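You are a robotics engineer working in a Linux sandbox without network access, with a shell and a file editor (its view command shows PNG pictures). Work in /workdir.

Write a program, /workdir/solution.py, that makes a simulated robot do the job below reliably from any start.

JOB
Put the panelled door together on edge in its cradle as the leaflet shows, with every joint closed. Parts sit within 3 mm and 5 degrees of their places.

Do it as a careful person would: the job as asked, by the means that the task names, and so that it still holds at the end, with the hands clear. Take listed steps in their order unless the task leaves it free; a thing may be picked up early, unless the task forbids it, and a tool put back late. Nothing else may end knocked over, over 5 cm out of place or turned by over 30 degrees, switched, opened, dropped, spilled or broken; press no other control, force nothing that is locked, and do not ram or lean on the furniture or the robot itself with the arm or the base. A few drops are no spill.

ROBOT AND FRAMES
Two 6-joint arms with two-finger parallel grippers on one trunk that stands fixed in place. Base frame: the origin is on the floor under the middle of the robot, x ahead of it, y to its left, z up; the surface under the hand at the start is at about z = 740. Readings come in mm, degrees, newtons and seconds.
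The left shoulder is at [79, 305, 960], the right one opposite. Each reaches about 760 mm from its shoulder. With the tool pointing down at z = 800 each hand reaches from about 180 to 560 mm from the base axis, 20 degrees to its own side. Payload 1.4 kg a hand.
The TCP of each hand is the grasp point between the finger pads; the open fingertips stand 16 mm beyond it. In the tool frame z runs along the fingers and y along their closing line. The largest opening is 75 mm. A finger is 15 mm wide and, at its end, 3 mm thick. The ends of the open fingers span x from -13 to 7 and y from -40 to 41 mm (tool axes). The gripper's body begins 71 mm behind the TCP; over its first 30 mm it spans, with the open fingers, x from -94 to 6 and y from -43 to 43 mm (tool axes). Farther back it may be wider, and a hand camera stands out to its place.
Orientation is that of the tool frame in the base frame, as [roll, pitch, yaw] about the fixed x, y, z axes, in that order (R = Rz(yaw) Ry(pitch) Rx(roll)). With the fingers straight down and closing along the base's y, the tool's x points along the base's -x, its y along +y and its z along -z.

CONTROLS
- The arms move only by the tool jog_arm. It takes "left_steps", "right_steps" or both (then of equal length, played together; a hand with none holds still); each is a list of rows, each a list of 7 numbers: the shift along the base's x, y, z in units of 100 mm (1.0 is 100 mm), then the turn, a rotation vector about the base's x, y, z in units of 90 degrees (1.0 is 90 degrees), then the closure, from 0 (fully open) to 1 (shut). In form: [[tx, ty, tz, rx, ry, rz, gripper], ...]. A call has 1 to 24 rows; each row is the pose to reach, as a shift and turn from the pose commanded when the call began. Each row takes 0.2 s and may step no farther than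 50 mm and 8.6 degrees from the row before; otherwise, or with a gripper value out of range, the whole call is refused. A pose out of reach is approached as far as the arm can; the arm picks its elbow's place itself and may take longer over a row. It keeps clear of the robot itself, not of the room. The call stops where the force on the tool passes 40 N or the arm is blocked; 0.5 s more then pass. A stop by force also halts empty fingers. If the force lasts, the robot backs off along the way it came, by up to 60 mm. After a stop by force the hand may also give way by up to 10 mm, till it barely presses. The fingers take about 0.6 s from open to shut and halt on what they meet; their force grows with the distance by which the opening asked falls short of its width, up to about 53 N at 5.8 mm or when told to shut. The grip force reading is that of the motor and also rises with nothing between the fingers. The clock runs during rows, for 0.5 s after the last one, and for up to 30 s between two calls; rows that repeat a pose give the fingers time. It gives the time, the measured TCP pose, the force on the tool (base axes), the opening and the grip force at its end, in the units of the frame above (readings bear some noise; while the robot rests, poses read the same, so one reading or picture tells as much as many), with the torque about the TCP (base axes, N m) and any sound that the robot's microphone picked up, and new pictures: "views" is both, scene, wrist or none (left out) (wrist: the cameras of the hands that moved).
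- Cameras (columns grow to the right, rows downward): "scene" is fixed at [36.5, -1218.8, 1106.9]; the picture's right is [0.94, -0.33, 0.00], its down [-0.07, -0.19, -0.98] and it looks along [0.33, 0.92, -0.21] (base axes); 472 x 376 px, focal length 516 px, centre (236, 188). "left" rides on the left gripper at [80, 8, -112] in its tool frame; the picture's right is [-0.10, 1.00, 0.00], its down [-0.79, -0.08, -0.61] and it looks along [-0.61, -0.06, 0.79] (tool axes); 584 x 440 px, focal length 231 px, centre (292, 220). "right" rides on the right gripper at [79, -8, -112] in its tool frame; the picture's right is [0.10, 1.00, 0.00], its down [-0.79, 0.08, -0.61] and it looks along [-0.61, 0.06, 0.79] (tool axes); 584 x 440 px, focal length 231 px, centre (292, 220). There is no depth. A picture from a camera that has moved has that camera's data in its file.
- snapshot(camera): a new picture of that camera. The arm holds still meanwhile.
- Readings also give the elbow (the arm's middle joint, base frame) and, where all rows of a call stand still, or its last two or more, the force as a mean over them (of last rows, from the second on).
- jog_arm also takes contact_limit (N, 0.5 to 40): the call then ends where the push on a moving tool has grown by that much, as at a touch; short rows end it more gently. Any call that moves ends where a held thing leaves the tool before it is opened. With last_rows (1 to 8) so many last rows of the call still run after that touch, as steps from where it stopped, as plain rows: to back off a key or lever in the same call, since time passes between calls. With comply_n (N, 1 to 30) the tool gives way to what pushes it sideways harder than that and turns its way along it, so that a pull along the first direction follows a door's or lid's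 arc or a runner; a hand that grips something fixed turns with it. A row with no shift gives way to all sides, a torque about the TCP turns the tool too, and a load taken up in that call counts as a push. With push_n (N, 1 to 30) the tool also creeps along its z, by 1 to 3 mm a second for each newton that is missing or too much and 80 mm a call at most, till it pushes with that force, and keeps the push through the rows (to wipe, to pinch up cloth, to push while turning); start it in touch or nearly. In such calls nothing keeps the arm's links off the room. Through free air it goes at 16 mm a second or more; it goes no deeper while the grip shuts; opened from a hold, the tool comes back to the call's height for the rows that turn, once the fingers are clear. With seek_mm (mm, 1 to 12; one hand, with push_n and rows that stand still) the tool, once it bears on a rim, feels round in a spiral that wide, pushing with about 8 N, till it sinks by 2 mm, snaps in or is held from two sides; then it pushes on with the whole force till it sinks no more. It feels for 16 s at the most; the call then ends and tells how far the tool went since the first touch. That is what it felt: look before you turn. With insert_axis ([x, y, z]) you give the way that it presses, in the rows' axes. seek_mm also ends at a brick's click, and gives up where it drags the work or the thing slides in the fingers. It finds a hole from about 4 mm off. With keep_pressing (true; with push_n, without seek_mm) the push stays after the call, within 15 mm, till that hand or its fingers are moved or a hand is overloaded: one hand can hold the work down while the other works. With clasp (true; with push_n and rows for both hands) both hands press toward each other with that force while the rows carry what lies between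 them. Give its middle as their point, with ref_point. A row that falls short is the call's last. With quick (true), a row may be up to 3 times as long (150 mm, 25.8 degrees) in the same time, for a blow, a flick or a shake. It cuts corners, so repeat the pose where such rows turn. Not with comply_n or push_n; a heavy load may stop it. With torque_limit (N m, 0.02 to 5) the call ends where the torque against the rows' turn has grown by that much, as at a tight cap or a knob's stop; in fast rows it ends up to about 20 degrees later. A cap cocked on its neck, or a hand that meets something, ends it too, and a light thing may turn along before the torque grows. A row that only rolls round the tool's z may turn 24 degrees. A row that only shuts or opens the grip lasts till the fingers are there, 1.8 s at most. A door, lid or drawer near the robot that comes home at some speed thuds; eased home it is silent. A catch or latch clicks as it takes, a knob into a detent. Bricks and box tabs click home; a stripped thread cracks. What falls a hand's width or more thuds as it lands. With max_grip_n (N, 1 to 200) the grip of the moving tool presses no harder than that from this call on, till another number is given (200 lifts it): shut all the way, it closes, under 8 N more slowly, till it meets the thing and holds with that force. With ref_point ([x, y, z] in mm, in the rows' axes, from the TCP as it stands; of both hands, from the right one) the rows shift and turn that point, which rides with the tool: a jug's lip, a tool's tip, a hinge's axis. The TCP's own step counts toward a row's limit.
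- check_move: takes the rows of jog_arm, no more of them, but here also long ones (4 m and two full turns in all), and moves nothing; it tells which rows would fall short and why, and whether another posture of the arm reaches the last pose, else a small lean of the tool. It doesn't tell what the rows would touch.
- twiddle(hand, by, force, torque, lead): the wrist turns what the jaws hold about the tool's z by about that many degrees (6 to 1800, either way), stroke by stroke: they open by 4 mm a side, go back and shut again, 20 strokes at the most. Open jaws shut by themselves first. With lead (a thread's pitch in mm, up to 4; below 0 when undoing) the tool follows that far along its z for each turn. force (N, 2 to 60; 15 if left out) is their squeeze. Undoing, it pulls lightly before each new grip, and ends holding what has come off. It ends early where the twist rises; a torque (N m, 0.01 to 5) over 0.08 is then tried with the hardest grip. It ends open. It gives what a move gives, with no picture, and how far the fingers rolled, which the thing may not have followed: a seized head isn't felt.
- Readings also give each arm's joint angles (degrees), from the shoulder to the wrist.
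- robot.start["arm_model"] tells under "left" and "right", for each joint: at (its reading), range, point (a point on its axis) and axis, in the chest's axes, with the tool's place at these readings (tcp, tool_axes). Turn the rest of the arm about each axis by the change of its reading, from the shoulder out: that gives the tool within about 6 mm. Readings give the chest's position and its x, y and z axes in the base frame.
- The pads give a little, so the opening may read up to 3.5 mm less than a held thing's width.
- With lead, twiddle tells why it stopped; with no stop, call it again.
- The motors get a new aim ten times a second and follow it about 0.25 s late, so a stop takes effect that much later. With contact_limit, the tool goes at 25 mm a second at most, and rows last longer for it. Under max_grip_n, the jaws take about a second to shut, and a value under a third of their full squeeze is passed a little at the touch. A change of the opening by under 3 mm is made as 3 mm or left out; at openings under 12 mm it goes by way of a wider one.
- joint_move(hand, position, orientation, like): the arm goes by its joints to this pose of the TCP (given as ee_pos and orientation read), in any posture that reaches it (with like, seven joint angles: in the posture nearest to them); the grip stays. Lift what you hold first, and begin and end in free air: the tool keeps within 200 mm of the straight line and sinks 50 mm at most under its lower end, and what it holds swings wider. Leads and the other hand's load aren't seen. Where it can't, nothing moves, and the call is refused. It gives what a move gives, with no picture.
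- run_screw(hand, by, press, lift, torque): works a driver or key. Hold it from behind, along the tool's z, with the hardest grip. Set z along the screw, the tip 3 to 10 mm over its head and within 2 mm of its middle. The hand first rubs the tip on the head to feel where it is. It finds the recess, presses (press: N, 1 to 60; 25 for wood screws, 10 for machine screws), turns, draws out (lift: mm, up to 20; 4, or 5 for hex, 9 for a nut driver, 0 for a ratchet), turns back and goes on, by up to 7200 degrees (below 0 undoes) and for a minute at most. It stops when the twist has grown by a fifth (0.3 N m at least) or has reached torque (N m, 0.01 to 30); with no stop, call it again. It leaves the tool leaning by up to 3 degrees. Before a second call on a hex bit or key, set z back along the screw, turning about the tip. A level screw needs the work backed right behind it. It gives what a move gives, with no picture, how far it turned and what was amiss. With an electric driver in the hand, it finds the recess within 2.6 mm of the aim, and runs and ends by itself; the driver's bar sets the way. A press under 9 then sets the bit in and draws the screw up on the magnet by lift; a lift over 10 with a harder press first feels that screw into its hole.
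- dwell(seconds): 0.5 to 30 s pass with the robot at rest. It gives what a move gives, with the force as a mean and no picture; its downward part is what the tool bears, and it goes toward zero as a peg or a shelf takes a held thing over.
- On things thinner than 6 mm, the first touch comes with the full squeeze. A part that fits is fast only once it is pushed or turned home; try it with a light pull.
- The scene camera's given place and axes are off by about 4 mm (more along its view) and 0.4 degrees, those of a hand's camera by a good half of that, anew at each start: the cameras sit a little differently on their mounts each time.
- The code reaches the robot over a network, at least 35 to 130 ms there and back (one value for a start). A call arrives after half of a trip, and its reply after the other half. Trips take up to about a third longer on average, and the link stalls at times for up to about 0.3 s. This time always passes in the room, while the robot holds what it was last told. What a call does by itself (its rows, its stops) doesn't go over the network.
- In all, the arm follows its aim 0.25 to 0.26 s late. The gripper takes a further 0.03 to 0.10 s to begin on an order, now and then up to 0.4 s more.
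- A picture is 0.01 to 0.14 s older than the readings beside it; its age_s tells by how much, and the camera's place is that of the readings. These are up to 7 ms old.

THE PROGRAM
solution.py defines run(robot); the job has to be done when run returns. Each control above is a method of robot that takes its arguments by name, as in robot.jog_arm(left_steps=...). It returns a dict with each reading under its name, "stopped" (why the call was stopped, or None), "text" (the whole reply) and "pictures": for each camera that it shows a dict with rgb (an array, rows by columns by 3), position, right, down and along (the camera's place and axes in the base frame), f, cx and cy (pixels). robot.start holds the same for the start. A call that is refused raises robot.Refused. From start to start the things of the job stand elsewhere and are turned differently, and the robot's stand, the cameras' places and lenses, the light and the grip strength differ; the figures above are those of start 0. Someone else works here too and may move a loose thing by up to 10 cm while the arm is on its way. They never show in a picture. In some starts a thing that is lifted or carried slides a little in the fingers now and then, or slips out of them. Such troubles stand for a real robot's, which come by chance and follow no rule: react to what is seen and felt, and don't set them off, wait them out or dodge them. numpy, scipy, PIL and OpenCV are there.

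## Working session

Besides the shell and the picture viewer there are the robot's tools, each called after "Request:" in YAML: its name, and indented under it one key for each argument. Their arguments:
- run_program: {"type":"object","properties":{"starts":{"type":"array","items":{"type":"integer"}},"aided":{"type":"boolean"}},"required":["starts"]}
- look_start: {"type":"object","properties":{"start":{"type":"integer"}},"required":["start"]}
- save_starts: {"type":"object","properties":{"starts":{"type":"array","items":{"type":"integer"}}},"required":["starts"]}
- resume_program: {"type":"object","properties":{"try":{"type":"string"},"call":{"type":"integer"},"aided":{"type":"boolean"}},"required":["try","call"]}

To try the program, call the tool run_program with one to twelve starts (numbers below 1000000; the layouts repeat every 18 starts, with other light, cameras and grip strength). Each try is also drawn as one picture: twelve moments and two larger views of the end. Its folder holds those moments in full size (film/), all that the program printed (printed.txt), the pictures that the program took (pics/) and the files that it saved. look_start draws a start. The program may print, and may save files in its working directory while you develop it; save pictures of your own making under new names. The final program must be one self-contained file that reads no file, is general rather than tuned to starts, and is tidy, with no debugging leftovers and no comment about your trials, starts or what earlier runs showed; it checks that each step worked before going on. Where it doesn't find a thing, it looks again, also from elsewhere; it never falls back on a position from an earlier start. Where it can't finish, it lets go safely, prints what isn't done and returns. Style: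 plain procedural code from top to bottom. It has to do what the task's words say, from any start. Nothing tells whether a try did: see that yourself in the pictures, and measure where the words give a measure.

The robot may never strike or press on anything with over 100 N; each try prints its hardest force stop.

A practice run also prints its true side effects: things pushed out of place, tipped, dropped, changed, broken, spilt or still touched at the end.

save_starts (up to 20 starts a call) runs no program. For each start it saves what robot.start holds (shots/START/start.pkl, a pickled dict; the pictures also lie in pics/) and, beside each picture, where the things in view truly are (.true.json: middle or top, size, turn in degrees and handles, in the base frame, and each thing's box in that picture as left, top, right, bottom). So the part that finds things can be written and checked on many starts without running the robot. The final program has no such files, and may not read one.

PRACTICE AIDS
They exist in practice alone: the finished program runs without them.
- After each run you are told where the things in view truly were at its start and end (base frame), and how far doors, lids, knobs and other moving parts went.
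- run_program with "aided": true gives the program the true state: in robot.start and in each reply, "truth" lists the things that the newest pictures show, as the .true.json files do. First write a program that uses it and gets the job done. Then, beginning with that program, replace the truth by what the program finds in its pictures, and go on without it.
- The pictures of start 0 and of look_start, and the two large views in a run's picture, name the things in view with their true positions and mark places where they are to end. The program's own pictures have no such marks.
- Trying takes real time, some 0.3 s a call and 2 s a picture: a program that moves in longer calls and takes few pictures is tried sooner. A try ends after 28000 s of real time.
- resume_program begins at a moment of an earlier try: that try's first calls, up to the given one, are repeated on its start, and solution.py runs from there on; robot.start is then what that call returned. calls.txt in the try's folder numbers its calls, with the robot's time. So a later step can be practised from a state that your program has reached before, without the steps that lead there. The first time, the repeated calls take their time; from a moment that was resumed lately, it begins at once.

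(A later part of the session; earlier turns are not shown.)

```bash
cd /workdir && cat src/a_kin.py src/b_see.py
```

```text
"""Puts the panelled door together in its cradle.

The hand cameras are fitted to box models of the parts. A Kalman filter turns these fits into the poses of the parts
and the errors of both arms. Grasps and paths are planned on that estimate, and the joints are mated by touch.
Lengths are in mm, angles in degrees, forces in N. A part's x is its thickness, its y runs along the door, its z up.
"""
from contextlib import suppress
from functools import cache
from itertools import islice
from types import SimpleNamespace

import cv2
import numpy as np
from scipy.sparse.csgraph import dijkstra
from scipy.spatial.transform import Rotation as Rot

HANDS = ("left", "right")
OTHER = {"left": "right", "right": "left"}
SIDE = {"left": 1.0, "right": -1.0}
Q_LOW = np.array([-148.0, -88.0, 18.0, -88.0, 2.0, -118.0])
Q_HIGH = np.array([173.0, 118.0, 175.0, 88.0, 178.0, 118.0])
EX, EY, EZ = np.eye(3)


# ---------------------------------------------------------------- poses and arm kinematics

def pose(R=None, p=(0.0, 0.0, 0.0)):
    R = np.eye(3) if R is None else R
    T = np.zeros(np.broadcast_shapes(R.shape[:-2], np.shape(p)[:-1]) + (4, 4))
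    T[..., :3, :3], T[..., :3, 3], T[..., 3, 3] = R, p, 1.0
    return T


def rot(vector):
    return cv2.Rodrigues(np.radians(np.asarray(vector, float)))[0]


def twist(e):
    return pose(rot(e[3:]), e[:3])


def turn_of(T):
    return Rot.from_matrix(T[..., :3, :3]).as_rotvec(degrees=True)


def inv(T):
    R = np.swapaxes(T[..., :3, :3], -1, -2)
    return pose(R, -(R @ T[..., :3, 3:])[..., 0])


def apply(T, points):
    points = np.asarray(points, float)
    if points.ndim == 1:
        return T[..., :3, :3] @ points + T[..., :3, 3]
    return points @ np.swapaxes(T[..., :3, :3], -1, -2) + T[..., None, :3, 3]


def shifted(T, d):
    return pose(T[..., :3, :3], T[..., :3, 3] + d)


def turned(T, vector, point):
    """The pose T turned about a point of the base frame."""
    R = rot(vector)
    return pose(R, point - R @ point) @ T


def between(A, B, s):
    return pose(rot(s * turn_of(B @ inv(A))) @ A[:3, :3], (1 - s) * A[:3, 3] + s * B[:3, 3])


def adjoint(T):
    """Maps a small motion in the frame T to the same motion about the base frame's origin."""
    R = T[:3, :3]
    return np.block([[R, np.radians(np.cross(T[:3, 3], R.T)).T], [np.zeros((3, 3)), R]])


def chain(hand, q):
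    """Points and axes of the six joints, and the tool's pose, for one posture or many."""
    s = SIDE[hand]
    q1, q2, q3, q4, q5, q6 = np.moveaxis(np.radians(q)[..., None], -2, 0)
    phi, psi, theta, swing, roll = -s * q1, q2 + q3 - np.pi / 2, q2 + q3 + q4 - np.pi / 2, s * (q5 - np.pi / 2), -s * q6
    out, n = np.cos(phi) * EX + np.sin(phi) * EY, np.cos(phi) * EY - np.sin(phi) * EX
    base = (60.0, 300.0 * s, 960.0) + 0 * out
    shoulder = base + 20 * out
    elbow = shoulder + 264 * (np.sin(q2) * out + np.cos(q2) * EZ)
    fore = elbow + (245 * np.cos(psi) + 60 * np.sin(psi)) * out + (60 * np.cos(psi) - 245 * np.sin(psi)) * EZ
    u, v = np.cos(theta) * out - np.sin(theta) * EZ, np.sin(theta) * out + np.cos(theta) * EZ
    wrist = fore + 74 * u
    z, y0 = np.cos(swing) * u + np.sin(swing) * n, np.cos(swing) * n - np.sin(swing) * u
    x, y = np.sin(roll) * y0 - np.cos(roll) * v, np.cos(roll) * y0 + np.sin(roll) * v
    return (np.stack([base, shoulder, elbow, fore, wrist, wrist], -2),
            np.stack([0 * n - s * EZ, n, n, n, s * v, -s * z], -2),
            pose(np.stack([x, y, z], -1), wrist + 166.3 * z + 44 * x))


def fk(hand, q):
    return chain(hand, q)[2]


def ik(hand, T):
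    """Joint angles for tool poses (one or many); NaN where the arm is too short."""
    s = SIDE[hand]
    x, z = T[..., :3, 0], T[..., :3, 2]
    w = T[..., :3, 3] - 166.3 * z - 44 * x - (60.0, 300.0 * s, 960.0)
    phi = np.arctan2(w[..., 1], w[..., 0])
    c, sn = np.cos(phi), np.sin(phi)
    zr, zn = c * z[..., 0] + sn * z[..., 1], c * z[..., 1] - sn * z[..., 0]
    xr, xn = c * x[..., 0] + sn * x[..., 1], c * x[..., 1] - sn * x[..., 0]
    theta = (np.arctan2(-z[..., 2], zr) + np.pi / 2) % (2 * np.pi) - np.pi / 2
    r = np.hypot(w[..., 0], w[..., 1]) - 20 - 74 * np.cos(theta)
    h = w[..., 2] + 74 * np.sin(theta)
    d, fore = np.hypot(r, h), np.hypot(245, 60)
    with np.errstate(invalid="ignore"):
        swing = np.arcsin(np.clip(zn, -1, 1))
        q2 = np.arctan2(r, h) - np.arccos((d * d + 264 ** 2 - fore ** 2) / (2 * 264 * d))
    psi = np.arctan2(264 * np.cos(q2) - h, r - 264 * np.sin(q2)) + np.arctan2(60, 245)
    xu = xr * np.cos(theta) - x[..., 2] * np.sin(theta)
    xv = xr * np.sin(theta) + x[..., 2] * np.cos(theta)
    roll = np.arctan2(np.cos(swing) * xn - np.sin(swing) * xu, -xv)
    return np.degrees(np.stack([-s * phi, q2, psi - q2 + np.pi / 2, theta - psi, np.pi / 2 + s * swing, -s * roll], -1))


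def leeway(q):
    """Degrees left to the nearest joint limit; negative for postures that the arm can't take."""
    return np.nan_to_num(np.minimum(q - Q_LOW, Q_HIGH - q), nan=-99.0).min(-1)


def jacobian(hand, q, point):
    """Shift of a point that rides on the tool, and the turn, per degree of each joint."""
    points, axes, _ = chain(hand, q)
    return np.swapaxes(np.concatenate([np.radians(np.cross(axes, point[..., None, :] - points)), axes], -1), -1, -2)


def gravity(hand, q):
    """Torque (N m) that the arm's weight puts on each joint."""
    points, axes, T = chain(hand, q)
    middles = [(points[..., k, :] + points[..., min(k + 1, 5), :]) / 2 for k in range(1, 5)] + [apply(T, (-35, 0, -90))]
    torque = 0.0
    for k, (mass, middle) in enumerate(zip((1.47, 0.98, 0.47, 0.4, 0.8), middles)):
        lever = middle[..., None, :] - points
        torque += 0.00981 * mass * (lever[..., 0] * axes[..., 1] - lever[..., 1] * axes[..., 0]) * (np.arange(6) < k + 2)
    return torque


def read_pose(reading, hand):
    R = Rot.from_euler("xyz", reading[hand + "_orientation"], degrees=True).as_matrix()
    return pose(R, reading[hand + "_ee_pos"])


def tool(p, yaw=0.0, tilt=0.0, roll=0.0):
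    """Tool pose: fingers down, tilted forward, headed by yaw and rolled about the fingers."""
    return pose(rot(yaw * EZ) @ rot((180 - tilt) * EY) @ rot(roll * EZ), p)


# ---------------------------------------------------------------- edges of box models in a picture

GAMMA = 2.2


def blocks(boxes, stuff="robot"):
    """A body made of boxes (x0, x1, y0, y1, z0, z1)."""
    boxes = np.array(boxes, float).reshape(-1, 3, 2)
    return {"low": boxes.min(-1), "high": boxes.max(-1), "stuff": stuff}


def solid(boxes, stuff, rims=(), blunt=np.inf, edged=True):
    """A body with points along its boxes' edges and along further rims, none farther than blunt from z = 0."""
    model = blocks(boxes, stuff)
    lines = [(np.array(a, float), np.array(b, float), False) for a, b in rims]
    for low, high in zip(model["low"], model["high"]) if edged else ():
        for k in range(3):
            for a, b in ((low, low), (low, high), (high, low), (high, high)):
                corner = np.where(np.arange(3) == (k + 1) % 3, a, b)
                lines.append((np.where(np.arange(3) == k, low, corner), np.where(np.arange(3) == k, high, corner), True))
    found = []
    for start, end, boxed in lines:
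        length = np.linalg.norm(end - start)
        t = (end - start) / length
        s = np.arange(0.5, length, 1.0)
        P = start + s[:, None] * t
        keep = np.abs(P[:, 2]) < blunt
        if boxed:
            u, v = np.roll(t, 1) * 0.02, np.roll(t, 2) * 0.02
            Q = P[:, None, None] + np.array([u + v, u - v, v - u, -u - v])[:, None]
            keep &= np.all((Q > model["low"]) & (Q < model["high"]), -1).any(-1).sum(-1) % 2 == 1
        found.append((P[keep], np.tile(t, (keep.sum(), 1)), np.minimum(s, length - s)[keep]))
    model["points"], model["tangents"], model["room"] = (np.concatenate(a) for a in zip(*found))
    return model


def gripper_mask(hand, opening, shape):
    """Where a hand's camera sees its own gripper."""
    s = np.clip(opening / 75.0, 0, 1)
    outlines = [([(291, 187), (292, 210), (290, 335), (245, 335), (221, 299), (228, 279), (279, 213)],
                 [(230, 192), (236, 210), (235, 335), (187, 350), (123, 305), (135, 287), (215, 215)]),
                ([(292, 187), (304, 212), (350, 270), (366, 316), (345, 360), (303, 300), (291, 200)],
                 [(357, 182), (377, 206), (452, 259), (488, 307), (440, 364), (367, 300), (353, 195)]),
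                ([(188, 305), (360, 298), (360, 340), (180, 340)], [(300, 300), (480, 290), (440, 340), (300, 340)]),
                ([(187, 335), (428, 326), (438, 386), (383, 441), (224, 441), (186, 398), (173, 378)],) * 2]
    mask = np.zeros(shape[:2], np.uint8)
    for shut, wide in outlines:
        cv2.fillPoly(mask, [np.round((1 - s) * np.array(shut) + s * np.array(wide)).astype(np.int32)], 1)
    mask = cv2.dilate(mask, cv2.getStructuringElement(cv2.MORPH_ELLIPSE, (19, 19)))
    return (mask if hand == "left" else mask[:, ::-1]) > 0


def camera_pose(picture):
    u, _, vt = np.linalg.svd(np.array([picture["right"], picture["down"], picture["along"]]).T)
    return pose(u @ vt, picture["position"])


def project(view, X):
    return view["f"] * X[..., :2] / np.maximum(X[..., 2:], 1.0) + view["centre"]


def cast(scene, rays):
    """Depth, index of the thing and face normal where rays from the camera first meet the scene."""
    depth, thing, normal = np.full(len(rays), np.inf), np.full(len(rays), -1), np.zeros((len(rays), 3))
    for k, (model, T) in enumerate(scene):
        origin = -T[:3, :3].T @ T[:3, 3]
        d = 1.0 / (rays @ T[:3, :3] + 1e-12)[:, None]
        a, b = (model["low"] - origin) * d, (model["high"] - origin) * d
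        near = np.minimum(a, b)
        enter = near.max(-1)
        enter[(enter > np.maximum(a, b).min(-1)) | (enter < 0)] = np.inf
        box = enter.argmin(1)
        first = enter[np.arange(len(rays)), box]
        hit = np.flatnonzero(first < depth)
        depth[hit], thing[hit] = first[hit], k
        normal[hit] = T[:3, :3].T[near[hit, box[hit]].argmax(-1)]
    return depth, thing, normal


def visible_edges(view, scene, wanted, spacing=5.0):
    """Points on the edges that should show. The scene lists (model, pose in the camera's frame)."""
    height, width = view["mask"].shape
    found = []
    for k in wanted:
        model, T = scene[k]
        X, t = apply(T, model["points"]), model["tangents"] @ T[:3, :3].T
        uv = project(view, X)
        step = project(view, X + t) - uv
        speed = np.linalg.norm(step, axis=1) + 1e-9
        i = np.flatnonzero((X[:, 2] > 15) & np.all((uv > 4) & (uv < (width - 5, height - 5)), 1)
                           & (model["room"] * speed > 1.5))
        i = i[~view["mask"][uv[i, 1].astype(int), uv[i, 0].astype(int)]]
        i = i[np.diff(np.floor(np.cumsum(speed[i]) / spacing), prepend=-1) > 0]
        found.append((np.full(len(i), k), i, X[i], uv[i], step[i] / speed[i, None]))
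    thing, index, X, uv, along = (np.concatenate(a) for a in zip(*found))
    across = np.c_[-along[:, 1], along[:, 0]]
    pixels = np.vstack([uv, uv - 1.2 * across, uv + 1.2 * across])
    depth, hit, normal = cast(scene, np.c_[(pixels - view["centre"]) / view["f"], np.ones(len(pixels))])
    depth, hit, normal = depth.reshape(3, -1), hit.reshape(3, -1), normal.reshape(3, -1, 3)
    stuff = np.array([m["stuff"] for m, _ in scene] + [""])[hit]
    alike = (stuff[1] == stuff[2]) & (np.abs((normal[1] * normal[2]).sum(1)) > 0.9)
    rim = np.abs(depth[1] - X[:, 2]) + np.abs(depth[2] - X[:, 2]) < 0.1 * X[:, 2]
    keep = (depth[0] > X[:, 2] - 0.7) & ((hit[1] == thing) | (hit[2] == thing)) & (~alike | rim)
    keep &= (stuff[1] != "robot") & (stuff[2] != "robot")
    outward = (stuff[2] == "table").astype(float) - (stuff[1] == "table")
    edges = {"thing": thing, "index": index, "X": X, "uv": uv, "across": across, "outward": outward}
    return {key: value[keep] for key, value in edges.items()}


def edge_profiles(view, edges, reach):
    """How much of an edge the picture shows at each half pixel across the expected edges."""
    s = np.arange(-reach - 0.5, reach + 0.51, 0.5)
    across = edges["across"]
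    along = np.c_[across[:, 1], -across[:, 0]]
    grid = (edges["uv"][:, None] + s[:, None] * across[:, None]).astype(np.float32)
    strips = [cv2.remap(view["light"], grid + np.float32(a * along[:, None]), None, cv2.INTER_CUBIC,
                        borderMode=cv2.BORDER_REPLICATE) for a in (-1.6, 0.0, 1.6)]
    light = sum(strips) / 3
    colour = 255 * np.maximum(light, 0) ** (1 / GAMMA)
    gradient = np.linalg.norm(light[:, 2:] - light[:, :-2], axis=-1)
    contrast = np.linalg.norm(colour[:, 4:] - colour[:, :-4], axis=-1) / (1.2 + colour[:, 2:-2].mean(-1) / 55)
    redness = (colour[..., 0] - colour[..., 1]) / (colour.sum(-1) + 40)
    redness = np.pad(redness, ((0, 0), (3, 3)), "edge")
    drop = (redness[:, :-8] - redness[:, 8:]) * edges["outward"][:, None]
    trust = np.where(edges["outward"][:, None] != 0, np.clip(0.6 + 14 * drop, 0.05, 1.2), 0.8)
    hidden = cv2.remap(view["mask"].astype(np.uint8), grid[:, 1:-1].copy(), None, cv2.INTER_NEAREST,
                       borderMode=cv2.BORDER_CONSTANT, borderValue=1) > 0
    left, middle, right = gradient[:, :-2], gradient[:, 1:-1], gradient[:, 2:]
    peak = (middle > left) & (middle >= right) & (contrast > 3) & ~hidden[:, 1:-1]
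    peak &= middle > 0.3 * cv2.dilate(gradient, np.ones((1, 9), np.uint8))[:, 1:-1]
    place = s[2:-2] + 0.25 * (left - right) / np.minimum(left - 2 * middle + right, -1e-9) * peak
    strength = peak * trust[:, 1:-1] * contrast ** 2 / (contrast ** 2 + 100)
    return place, strength


def nearest_edges(place, strength, blur):
    """For each expected offset, the offset of the likeliest edge and how well it fits."""
    rows = np.arange(len(place))[:, None]
    top = np.argsort(-strength, 1)[:, :8]
    at, weight = place[rows, top], strength[rows, top]
    s = (np.arange(place.shape[1]) - (place.shape[1] - 1) / 2) * 0.5
    fit = weight[:, None] / (1 + ((at[:, None] - s[:, None]) / blur) ** 2) ** 2
    best = fit.argmax(-1)
    return at[rows, best], fit.max(-1)


def edge_jacobian(view, edges):
    """Pixels across each edge per mm of shift and per degree of turn about the camera, in its axes."""
    X, n = edges["X"], edges["across"]
    g = np.c_[n, -(n * X[:, :2]).sum(1) / X[:, 2]] * (view["f"] / X[:, 2:])
    return np.c_[g, np.radians(np.cross(X, g))]


def align(view, edges, J, known, tries, reach):
    """The best change of unit-variance parameters, now at known, for edges that move by J per unit of them."""
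    place, strength = edge_profiles(view, edges, reach)
    rows = np.arange(len(J))
    spread = np.percentile(np.linalg.norm(J, axis=1), 80)
    E = np.random.default_rng(0).normal(size=(tries, J.shape[1])) * min(1.1, reach / 2.5 / spread)
    E[0] = 0
    for blur in [b for b in (6.0, 3.0) if b < reach / 2] + [1.6, 0.9]:
        at, fit = nearest_edges(place, strength, blur)
        for _ in range(4):
            cell = np.round(2 * E @ J.T + (place.shape[1] - 1) / 2).astype(int)
            inside = (cell >= 0) & (cell < place.shape[1])
            cell = np.clip(cell, 0, place.shape[1] - 1)
            target, quality = at[rows, cell], fit[rows, cell] * inside
            weight = quality / (0.7 * blur) ** 2
            score = quality.sum(1) - 0.5 * ((E + known) ** 2).sum(1)
            H = (J.T * weight[:, None]) @ J + np.eye(J.shape[1])
            E = np.linalg.solve(H, ((weight * target) @ J - known)[..., None])[..., 0]
        order = np.argsort(-score)
        result = E[order[0]], H[order[0]], quality[order[0]]
        E = E[order[:max(1, len(E) // 2)]]
    return result


def sample(view, image, X):
    """An image's values at points of the camera's frame, and whether the camera sees there."""
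    uv = project(view, X).astype(np.float32).reshape(-1, X.shape[-2], 2)
    values = cv2.remap(image, uv, None, cv2.INTER_LINEAR)
    hidden = cv2.remap(view["mask"].astype(np.uint8), uv, None, cv2.INTER_NEAREST, borderValue=1)
    return values.reshape(X.shape[:-1] + image.shape[2:]), (hidden.reshape(X.shape[:-1]) == 0) & (X[..., 2] > 10)
```

```bash
cd /workdir && cat src/c_world.py src/d_move.py
```

```text
# ---------------------------------------------------------------- the things, and what is known of them and the arms

TABLE = 740.0
STAND = (-150, 155, -460, 460, 600, 865)
BOTH = (1, -1)
STILE_RIMS = np.array([((x * half, s * y0, 18), (x * half, s * y1, 18)) for x in BOTH for s in BOTH
                       for half, y0, y1 in ((4.2, 0, 8.5), (3.3, 8.5, 112), (4.2, 112, 132))]
                      + [((-4.2, s * 132, 18), (4.2, s * 132, 18)) for s in BOTH])
PANEL_RIMS = [rim for x in BOTH for s in BOTH for rim in (((x * 3, s * 50, -73.7), (x * 3, s * 50, 73.7)),
                                                          ((x * 1.7, -50, s * 75), (x * 1.7, 50, s * 75)))]
MODELS = {
    "cradle": solid([(-40, 40, -170, 170, 0, 12)] + [(-26, 26, s * 140.5, s * 156, 12, 34) for s in BOTH]
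                    + [(x * 10.5, x * 26, s * 96, s * 140.5, 12, 34) for x in BOTH for s in BOTH], "beech"),
    "bottom stile": solid([(-10, 10, -140, 140, -18, 18)], "ash", STILE_RIMS),
    "top stile": solid([(-10, 10, -140, 140, -18, 18)], "ash", -STILE_RIMS),
    "rail": solid([(-10, 10, -18, 18, -69, 69)] + [(-4, 4, -10, 10, s * 69, s * 87) for s in BOTH], "ash",
                  [((x * 3.3, -18, -69), (x * 3.3, -18, 69)) for x in BOTH], 85),
    "muntin": solid([(-10, 10, -16, 16, -69, 69)] + [(-4, 4, -8.5, 8.5, s * 69, s * 87) for s in BOTH], "ash",
                    [((x * 3.3, s * 16, -69), (x * 3.3, s * 16, 69)) for x in BOTH for s in BOTH], 85),
    "panel": solid([(-3, 3, -50, 50, -73.7, 73.7), (-1.7, 1.7, -50, 50, -75, 75), (-5.5, 5.5, -35, 35, -58, 58)], "walnut",
                   PANEL_RIMS, edged=False),
    "holder": solid([(-48, 48, -65, 65, 0, 25)], "beech"),
    "leaflet": solid([(0, 1, -210, 210, 0, 305)], "paper"),
}
KINDS = {name: name.removeprefix("first ").removeprefix("second ") for name in (
    "cradle", "bottom stile", "top stile", "first rail", "second rail", "muntin", "holder", "first panel",
    "second panel", "leaflet")}
STILES = ("bottom stile", "top stile")
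RAILS = ("first rail", "second rail")
STICKS = RAILS + ("muntin",)
PANELS = ("first panel", "second panel")
SLOTS = {panel: pose(None, (x, 0, 83)) for panel, x in zip(PANELS, (-26, 26))}
GRIP_WIDTH = {"bottom stile": 20, "top stile": 20, "rail": 36, "muntin": 32, "panel": 11}

# Each arm's errors: joint offsets, backlash, scatter from move to move, bending per N m, its foot, its camera.
OFFSET, PLAY, WOBBLE, BENDING, FOOT, MOUNT = (slice(6 * k, 6 * k + 6) for k in range(6))
ARM_MEAN = np.r_[np.zeros(6), -0.15, -0.04, 0, 0, -0.1, -0.1, np.zeros(6), 0, 0.02, 0, 0.3, 0.2, 0, np.zeros(12)]
ARM_SIGMA = np.r_[[1.8] * 6, [0.08] * 6, 0.06, 0.07, 0.07, 0.1, 0.1, 0.1, 0, 0.05, 0.05, 0.25, 0.25, 0,
                  3, 3, 3, 1.0, 1.0, 0, 2, 2, 3, 0.25, 0.25, 0.25]
ARM_AT = {"left": np.arange(36), "right": np.arange(36, 72)}
THING_AT = {name: np.arange(6) + 72 + 6 * k for k, name in enumerate(KINDS)}
STATES = 72 + 6 * len(KINDS)
STIFFNESS = np.radians([80.0, 80.0, 80.0, 10.0, 10.0, 10.0])
FRICTION = np.array([0.35, 1.0, 0.95, 0.8, 0.7, 0.75])


def new_state(robot):
    S = SimpleNamespace(robot=robot, things={}, arms={}, missing=set(KINDS), in_holder=set(PANELS), done=[], looks=0,
                        sorted=False, tumbled=set(), failures=[], holder_turn=0.0, left_end=400.0, x=np.zeros(STATES), P=np.zeros((STATES, STATES)))
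    for hand in HANDS:
        at = ARM_AT[hand]
        S.x[at], S.P[at, at] = ARM_MEAN, ARM_SIGMA ** 2
        q, picture = ik(hand, read_pose(robot.start, hand)), robot.start["pictures"][hand]
        lens = {"f": picture["f"], "centre": np.array([picture["cx"], picture["cy"]]) - 0.5, "shape": np.shape(picture["rgb"])}
        S.arms[hand] = SimpleNamespace(q=q, aim=q, side=np.zeros(6), lash=np.zeros(6), sag=np.zeros(6), adrift=False,
                                       friction=FRICTION.copy(), closure=0.0, width=robot.start[hand + "_width"], holds=None,
                                       mount=inv(fk(hand, q)) @ camera_pose(picture), lens=lens)
    return S


def fork(S):
    """A copy of the state to try something on."""
    return SimpleNamespace(**{**vars(S), "things": dict(S.things), "x": S.x.copy(), "P": S.P.copy()})


def note_posture(S, hand, q):
    arm, at = S.arms[hand], ARM_AT[hand][WOBBLE]
    if np.abs(q - arm.q).max() > 0.25:
        S.x[at] = S.P[at] = S.P[:, at] = 0
        S.P[at, at] = ARM_SIGMA[WOBBLE] ** 2
    arm.lash = np.where(np.abs(q - arm.q) > 2, arm.side, np.clip(arm.lash + (q - arm.q) / 0.16, -1, 1))
    arm.q = q


def take_readings(S, reply):
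    for hand, arm in S.arms.items():
        note_posture(S, hand, ik(hand, read_pose(reply, hand)))
        arm.width = reply[hand + "_width"]


def foot_pose(S, hand):
    foot = pose(None, (60.0, 300.0 * SIDE[hand], 900.0))
    return foot @ twist(S.x[ARM_AT[hand]][FOOT]) @ inv(foot), foot


def bent(S, hand, q):
    """True joint angles for these readings."""
    errors = S.x[ARM_AT[hand]]
    return q + errors[OFFSET] + errors[BENDING] * gravity(hand, q)


def solve(S, hand, T):
    """The joint readings at which the tool truly has these poses."""
    true = ik(hand, inv(foot_pose(S, hand)[0]) @ T)
    return 2 * true - bent(S, hand, true)


def strain(S, hand):
    """Torque (N m) with which each joint presses on the work."""
    arm = S.arms[hand]
    beyond = arm.aim - arm.q - arm.sag
    return STIFFNESS * (beyond - np.clip(beyond, -1.3 * FRICTION, 1.3 * FRICTION))


def hand_state(S, hand):
    """The tool's true pose, and how it moves with each error."""
    arm, at = S.arms[hand], ARM_AT[hand]
    errors = S.x[at]
    load = gravity(hand, arm.q) - strain(S, hand)
    q = arm.q + errors[OFFSET] + errors[PLAY] * arm.lash + errors[WOBBLE] + errors[BENDING] * load
    base, foot = foot_pose(S, hand)
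    J = adjoint(base) @ jacobian(hand, q, np.zeros(3))
    rows = np.zeros((6, STATES))
    rows[:, at[:30]] = np.hstack([J, J * arm.lash, J, J * load, adjoint(foot)])
    return base @ fk(hand, q), rows


def thing_state(S, name):
    thing = S.things[name]
    T, rows = hand_state(S, thing.hand) if thing.hand else (pose(), np.zeros((6, STATES)))
    T = T @ thing.T @ twist(S.x[THING_AT[name]])
    rows[:, THING_AT[name]] = adjoint(T)
    return T, rows


def camera_state(S, view):
    T, rows = hand_state(S, view["hand"])
    at = ARM_AT[view["hand"]][MOUNT]
    T = T @ S.arms[view["hand"]].mount @ twist(S.x[at])
    rows[:, at] = adjoint(T)
    return T, rows


def hand_pose(S, hand):
    return hand_state(S, hand)[0]


def where(S, name):
    return thing_state(S, name)[0]


def grip_of(S, name):
    """The pose of the tool that holds a part, in the part's frame."""
    return inv(where(S, name)) @ hand_pose(S, S.things[name].hand)


def loosen(S, name, sigma, frame=None):
    """Allows for an unknown shift and turn of a thing, in the given frame or in base axes about its middle."""
    T = where(S, name)
    A = adjoint(inv(T) @ (pose(None, T[:3, 3]) if frame is None else frame)) * sigma
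    S.P[np.ix_(THING_AT[name], THING_AT[name])] += A @ A.T


def define(S, name, T, sigma, rows=0.0, hand=None, frame=None):
    """Gives a thing a pose whose error follows the rows, and is otherwise as large as sigma."""
    carrier, carried = hand_state(S, hand) if hand else (pose(), np.zeros((6, STATES)))
    F = np.eye(STATES)
    F[THING_AT[name]] = adjoint(inv(T)) @ (rows - carried)
    S.P, S.x[THING_AT[name]] = F @ S.P @ F.T, 0
    S.things[name] = SimpleNamespace(T=inv(carrier) @ T, hand=hand)
    loosen(S, name, sigma, frame)


def gripper_body(width):
    steps = ((-13, 6, 9, 16), (-19, 9, 1, 9), (-27, 12, -8, 1), (-38, 15, -18, -8), (-52, 18, -29, -18),
             (-72, 22, -42, -29), (-94, 28, -71, -42))
    boxes = [(x, 7, s * width / 2, s * (width / 2 + y), z0, z1) for x, y, z0, z1 in steps for s in BOTH]
    return blocks(boxes + [(-94, 8, -48, 48, -101, -61), (-79, -9, -36, 36, -200, -101), (-9, 105, -24, 24, -141, -106)])


def arm_bodies(S, hand, q=None):
    """An arm as boxes: gripper, wrist, forearm and upper arm."""
    points, axes, T = chain(hand, bent(S, hand, S.arms[hand].q if q is None else q))
    base = foot_pose(S, hand)[0]
    bodies = [(gripper_body(S.arms[hand].width), base @ T)]
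    for k in (3, 2, 1):
        along = points[k + 1] - points[k]
        length = np.linalg.norm(along)
        R = np.array([along / length, axes[1], np.cross(along / length, axes[1])]).T
        bodies.append((blocks([(-35, length + 35, -45, 45, -40, 103 if k == 3 else 40)]), base @ pose(R, points[k])))
    return bodies


def scene_from(S, view, C):
    """The known things, then the other arm and the room, in the frame of the camera at C."""
    bodies = [(MODELS[KINDS[name]], where(S, name)) for name in S.things] + arm_bodies(S, OTHER[view["hand"]])
    room = [(blocks([STAND]), pose()), (blocks([(100, 860, -650, 900, 700, TABLE - 3)], "table"), pose())]
    return [(model, inv(C) @ T) for model, T in bodies + room]


def fit(S, view, names, limit=40):
    """Fits the named things to a picture. Gives the new x and P, and each thing's count and quality of edges."""
    start, order = S.x, list(S.things)
    values, vectors = np.linalg.eigh(S.P)
    root, e = vectors * np.sqrt(np.maximum(values, 0)), np.zeros(STATES)
    result = start, S.P, {}
    for step in range(5):
        C, camera_rows = camera_state(S, view)
        edges = visible_edges(view, scene_from(S, view, C), [order.index(name) for name in names], 5.0 if step else 7.0)
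        if len(edges["uv"]) < 10:
            break
        pixels, A = edge_jacobian(view, edges) @ adjoint(inv(C)), np.zeros((len(edges["uv"]), STATES))
        for name in names:
            own = edges["thing"] == order.index(name)
            A[own] = pixels[own] @ ((thing_state(S, name)[1] - camera_rows) @ root)
        values, vectors = np.linalg.eigh(A.T @ A)
        V = vectors[:, -max(1, (values > 0.02).sum()):]
        reach = int(np.clip(3 * np.percentile(np.linalg.norm(A, axis=1), 80), 4, (limit, 8, 4, 4, 4)[step]))
        change, H, quality = align(view, edges, A @ V, e @ V, 1 if reach == 4 else reach ** 2 // 6, reach)
        e = V @ (e @ V + change)
        S.x = start + root @ e
        gain = root @ V
        seen = {name: quality[edges["thing"] == order.index(name)] for name in names}
        result = (S.x, S.P - gain @ (np.eye(len(H)) - np.linalg.inv(H)) @ gain.T,
                  {name: (len(q), q.mean()) for name, q in seen.items() if len(q)})
        if step and np.abs(A @ V @ change).max() < 0.7:
            break
    S.x = start
    return result


# ---------------------------------------------------------------- keeping clear of things, and moving

FIXTURES = blocks([(100, 1100, -1100, 1100, 600, TABLE), STAND, (-45, 45, -45, 45, 865, 1700)]
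                  + [(15, 105, s * 255, s * 345, 865, 1000) for s in BOTH])
JOINT_WEIGHT = np.array([1.0, 1.0, 0.8, 0.6, 0.5, 0.3])
UNREACHED = "can't reach there"


class Trouble(Exception):
    """A step that didn't work out."""


class NoWay(Trouble):
    """A place that a hand can't get to."""


@cache
def hand_balls(width):
    """Balls (x, y, z, radius) that make up a gripper with this opening."""
    balls = [(x, y, -76, 15) for x in (-80, -55, -30, -6) for y in (-30, 0, 30)]
    balls += [(-44, 0, -105, 42), (-44, 0, -135, 36), (-44, 0, -166, 48), (88, 0, -123, 24), (50, 0, -123, 10)]
    for z in np.linspace(14, -68, 8):
        far = np.interp(z, (-58, 14), (-91, -11))
        for x in np.linspace(far, 5, int((5 - far) / 15) + 2):
            balls += [(x, s * (width / 2 + y), z, 2) for s in BOTH for y in (2, np.interp(z, (-58, 14), (25, 3)))]
    return np.array(balls, float)


def part_balls(name, T):
    model = MODELS[KINDS[name]]
    sizes = np.ceil((model["high"][0] - model["low"][0]) / 14).astype(int) + 1
    grid = np.meshgrid(*map(np.linspace, model["low"][0], model["high"][0], np.where(sizes > 3, sizes, 2)))
    tips = np.vstack([model["low"], model["high"]])
    points = apply(T, np.vstack([np.stack(grid, -1).reshape(-1, 3), tips]))
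    return np.c_[points, np.zeros(len(points))]


def as_boxes(bodies):
    frames = np.concatenate([inv(T @ pose(None, (m["low"] + m["high"]) / 2)) for m, T in bodies])
    return frames.astype(np.float32), np.concatenate([(m["high"] - m["low"]) / 2 for m, _ in bodies]).astype(np.float32)


def obstacles(S, hand=None, skip=None, extra=()):
    """Boxes to keep clear of: the room, the things, and with a wide berth a hand's fellow and further arm bodies."""
    names = [name for name in S.things if name != skip and S.things[name].hand in (None, OTHER.get(hand))]
    arms = [({"low": model["low"] - 28, "high": model["high"] + 28}, T)
            for model, T in list(extra) + (arm_bodies(S, OTHER[hand]) if hand else [])]
    beyond = blocks([(100, 1100, S.left_end, 1200, 600, TABLE + 115)])
    return as_boxes([(FIXTURES, pose()), (beyond, pose())] + [(MODELS[KINDS[name]], where(S, name)) for name in names] + arms)


def box_distances(boxes, points):
    frames, halves = boxes
    local = (points.astype(np.float32) @ frames[:, :3, :3].reshape(-1, 3).T).reshape(points.shape[:-1] + (-1, 3))
    out = np.abs(local + frames[:, :3, 3]) - halves
    x, y, z = np.moveaxis(np.maximum(out, 0), -1, 0)
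    return np.sqrt(x * x + y * y + z * z) + np.minimum(np.maximum(np.maximum(out[..., 0], out[..., 1]), out[..., 2]), 0)


def gap(balls, T, boxes):
    return (box_distances(boxes, apply(T, balls[:, :3])).min(-1) - balls[:, 3]).min(-1)


def clearance(S, hand, Q, balls, boxes):
    """How near the arm, with these balls on its tool, comes to the boxes in each posture."""
    points, axes, T = chain(hand, bent(S, hand, np.atleast_2d(Q)))
    upper, fore = (points[:, k, None] + np.linspace(0, 1, 5)[:, None] * (points[:, k + 1] - points[:, k])[:, None] for k in (1, 2))
    hand_points = apply(T, balls[:, :3])
    motor = points[:, 4:5] + SIDE[hand] * np.array([[42], [72]]) * axes[:, 4:5]
    centres = apply(foot_pose(S, hand)[0], np.concatenate([hand_points, upper[:, 2:4], fore, motor], 1))
    radii = np.r_[balls[:, 3], 40, 40, 55, 45, 45, 45, 52, 42, 49]
    near = box_distances(boxes, centres[:, np.r_[0:len(balls):7, -9:0]]).min((0, 1)) < 170
    near[0] = True
    own = np.linalg.norm(hand_points[:, :, None] - upper[:, None], axis=-1).min(-1) - balls[:, 3] - 40
    return np.minimum((box_distances((boxes[0][near], boxes[1][near]), centres).min(-1) - radii).min(-1), own.min(-1))


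def carried_balls(S, hand):
    arm = S.arms[hand]
    if arm.holds is None:
        return hand_balls(round(arm.width))
    return np.vstack([hand_balls(round(arm.width)), part_balls(arm.holds, inv(hand_pose(S, hand)) @ where(S, arm.holds))])


def steps_between(hand, a, b, shift, turn):
    """Postures on the joints' straight way from a to b, which move the tool by no more than shift and turn each."""
    T = fk(hand, np.linspace(a, b, 13))
    step = max(np.linalg.norm(np.diff(T[:, :3, 3], axis=0), axis=1).max() / shift,
               np.linalg.norm(turn_of(T[1:] @ inv(T[:-1])), axis=1).max() / turn)
    return np.linspace(a, b, int(12 * step) + 2)[1:]


def way_out(S, hand, q):
    """Postures on the roomiest straight way from a narrow place to free air."""
    balls, boxes, T = carried_balls(S, hand), obstacles(S, hand), fk(hand, bent(S, hand, q))
    ways = []
    for direction in np.stack(np.meshgrid((-1, -0.3, 0, 0.3, 1), (-1, -0.3, 0, 0.3, 1), (0.01, 1)), -1).reshape(-1, 3):
        Q = solve(S, hand, shifted(T, np.arange(0, 200, 8)[:, None] * direction / np.linalg.norm(direction)))
        rooms = np.where(leeway(Q) > 0, clearance(S, hand, np.nan_to_num(Q), balls, boxes), -99)
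        ways += [(rooms[:n].min() + min(rooms[n - 1], 28) / 5 - n / 50, [q, *Q[1:n]]) for n in range(1, len(Q))]
    return max(ways, key=lambda way: way[0])[1]


def route(S, hand, start, goal, margin):
    """Postures that lead from the start to the goal through free air, if there are any."""
    balls, boxes = carried_balls(S, hand), obstacles(S, hand)
    ends = np.array([start, goal])
    room = clearance(S, hand, ends, balls, boxes)

    def free(a, b):
        Q = steps_between(hand, a, b, 16, 4)
        away = np.linalg.norm((Q[:, None] - ends) * JOINT_WEIGHT, axis=-1)
        return np.all(clearance(S, hand, Q, balls, boxes) > np.minimum(room - 2 + margin ** 2 / 480 * away, margin).min(1))

    if free(start, goal):
        return [goal]
    rng = np.random.default_rng(margin)
    moves = [(-back, 0, up) for back in (0, 60, 120) for up in (0, 40, 90, 150, 220)][1:]
    lifted = [solve(S, hand, shifted(T, np.array(moves))) for T in fk(hand, bent(S, hand, ends))]
    spread = start + rng.random((240, 1)) * (goal - start) + rng.normal(size=(240, 6)) * 22 * rng.random((240, 1)) ** 0.5
    nodes = np.vstack(lifted + [spread])
    nodes = nodes[leeway(nodes) > 3]
    nodes = np.vstack([ends, nodes[np.concatenate([clearance(S, hand, Q, balls, boxes) for Q in np.array_split(nodes, 8)]) > margin + 4]])
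    cost = np.linalg.norm((nodes[:, None] - nodes) * JOINT_WEIGHT, axis=-1) ** 1.1 + 8
    checked = set()
    for _ in range(250):
        length, after = dijkstra(cost, indices=1, return_predecessors=True)
        if length[0] > 1e5:
            break
        path = [0]
        while path[-1] != 1:
            path.append(after[path[-1]])
        blocked = next(((a, b) for a, b in zip(path, path[1:])
                        if (a, b) not in checked and not (free(nodes[a], nodes[b]) and not checked.add((a, b)))), None)
        if blocked is None:
            return list(nodes[path[1:]])
        cost[blocked] = cost[blocked[::-1]] = 1e6
    return []


def lose(S, name):
    """Notes that a part has fallen to somewhere below."""
    define(S, name, pose(None, (*where(S, name)[:2, 3], TABLE - 200)), 1.0)
    S.missing, S.tumbled = S.missing | {name}, S.tumbled | ({name} & set(RAILS))


def notice_drop(S):
    """Gives a part up for lost if the fingers that held it have shut."""
    for hand, arm in S.arms.items():
        name = arm.holds
        if name and arm.width < GRIP_WIDTH[KINDS[name]] - 8:
            arm.holds = None
            lose(S, name)
            raise Trouble(f"the {name} has slipped out of the {hand} hand")


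def send(S, hand, aims):
    """Plays joint aims as rows of tool poses, unless one is out of reach. Tells why the hand stopped, if it did."""
    arm = S.arms[hand]
    aims = np.clip(aims, Q_LOW + 0.3, Q_HIGH - 0.3)
    Q = np.vstack([steps_between(hand, a, b, 45, 7.8) for a, b in zip([arm.aim, *aims], aims)])
    for some in np.array_split(Q, (len(Q) + 23) // 24):
        A, T = fk(hand, arm.aim), fk(hand, some)
        rows = np.c_[(T[:, :3, 3] - A[:3, 3]) / 100, turn_of(T @ inv(A)) / 90, np.full(len(T), arm.closure)]
        steps = {hand + "_steps": rows.tolist()}
        if np.abs(rows[:, :6]).max() > 1e-4 and "would fall short" in S.robot.check_move(**steps)["text"]:
            return UNREACHED
        reply = S.robot.jog_arm(**steps)
        arm.aim = some[-1]
        take_readings(S, reply)
        for each in S.arms.values() if reply["stopped"] else [arm] * ("out of reach" in reply["text"]):
            each.aim, each.adrift = each.q, True
        notice_drop(S)
        if "leant on" in reply["text"]:
            raise Trouble(f"the {hand} arm has touched something")
        if reply["stopped"]:
            return "was stopped"
    return None


def lead(S, hand, Q):
    """Aims that carry the joints through these postures against their friction."""
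    arm = S.arms[hand]
    last, aims = arm.q, []
    friction = arm.friction * np.interp(np.abs(Q - arm.q).max(0), (1, 3), (0.75, 1))
    for q in Q:
        moves = np.abs(q - last) > 0.1
        arm.side, last = np.where(moves, np.sign(q - last), arm.side), np.where(moves, q, last)
        aims.append(q + arm.sag + arm.side * friction)
    return np.array(aims)


def move(S, hand, Q):
    """Goes through postures in free air, and learns how far the joints stay behind."""
    arm = S.arms[hand]
    far = np.abs(Q[-1] - arm.q) > 2
    stopped = send(S, hand, lead(S, hand, np.array([*Q, Q[-1], Q[-1]])))
    if stopped:
        raise (NoWay if stopped == UNREACHED else Trouble)(f"the {hand} hand {stopped}")
    behind = np.clip(Q[-1] - arm.q, -1.5, 1.5)
    arm.sag = np.clip(arm.sag + np.where(far, 0.6, 0.35) * behind, -2.5, 2.5)
    arm.friction = np.clip(arm.friction + 0.12 * far * arm.side * behind, 0.7 * FRICTION, 1.4 * FRICTION)


def travel(S, hand, goal):
    """Takes a free way to a posture."""
    if leeway(goal) <= 0:
        raise NoWay(f"the {hand} hand {UNREACHED}")
    Q, out, back = [S.arms[hand].q], [], []
    way = route(S, hand, Q[0], goal, 24)
    if not way:
        out, back = way_out(S, hand, Q[0]), way_out(S, hand, goal)[::-1]
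        way = route(S, hand, out[-1], back[0], 24) or route(S, hand, out[-1], back[0], 12)
    if not way:
        raise NoWay(f"there is no free way for the {hand} hand")
    for q in out[1:] + way + back[1:]:
        Q += [*steps_between(hand, Q[-1], q, 32, 6.5), q]
    move(S, hand, Q[1:])


def postures(S, hand, poses):
    """Readings for these true tool poses, exact near the present one."""
    Q = solve(S, hand, np.array([hand_pose(S, hand), *poses]))
    Q = Q[1:] + S.arms[hand].q - Q[0]
    if not leeway(Q).min() > -1.5:
        raise NoWay(f"the {hand} hand can't reach there")
    return Q


def line(A, B, step):
    """Poses on the straight way from A to B, about step mm apart."""
    length = np.linalg.norm(B[:3, 3] - A[:3, 3]) + 3 * np.linalg.norm(turn_of(B @ inv(A)))
    return [between(A, B, s) for s in np.linspace(0, 1, int(length / step) + 2)[1:]]


def glide(S, hand, T, step=8.0):
    move(S, hand, postures(S, hand, line(hand_pose(S, hand), T, step)))


def settle(S, hand, T, within=1.2, point=(0, 0, 0)):
    """Glides to a pose, and corrects till a point of the tool's frame is near to its place."""
    for k in range(5):
        now = hand_pose(S, hand)
        if np.linalg.norm(apply(now, point) - apply(T, point)) < within + k / 2 and np.linalg.norm(turn_of(now @ inv(T))) < 1 + k / 4:
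            return
        glide(S, hand, T)
    if np.linalg.norm(apply(hand_pose(S, hand), point) - apply(T, point)) > 7:
        raise Trouble(f"something is in the way of the {hand} hand")


def set_fingers(S, hand, opening):
    arm = S.arms[hand]
    arm.closure = float(np.clip(1 - opening / 75, 0, 1))
    return send(S, hand, [arm.aim] * 3)
```

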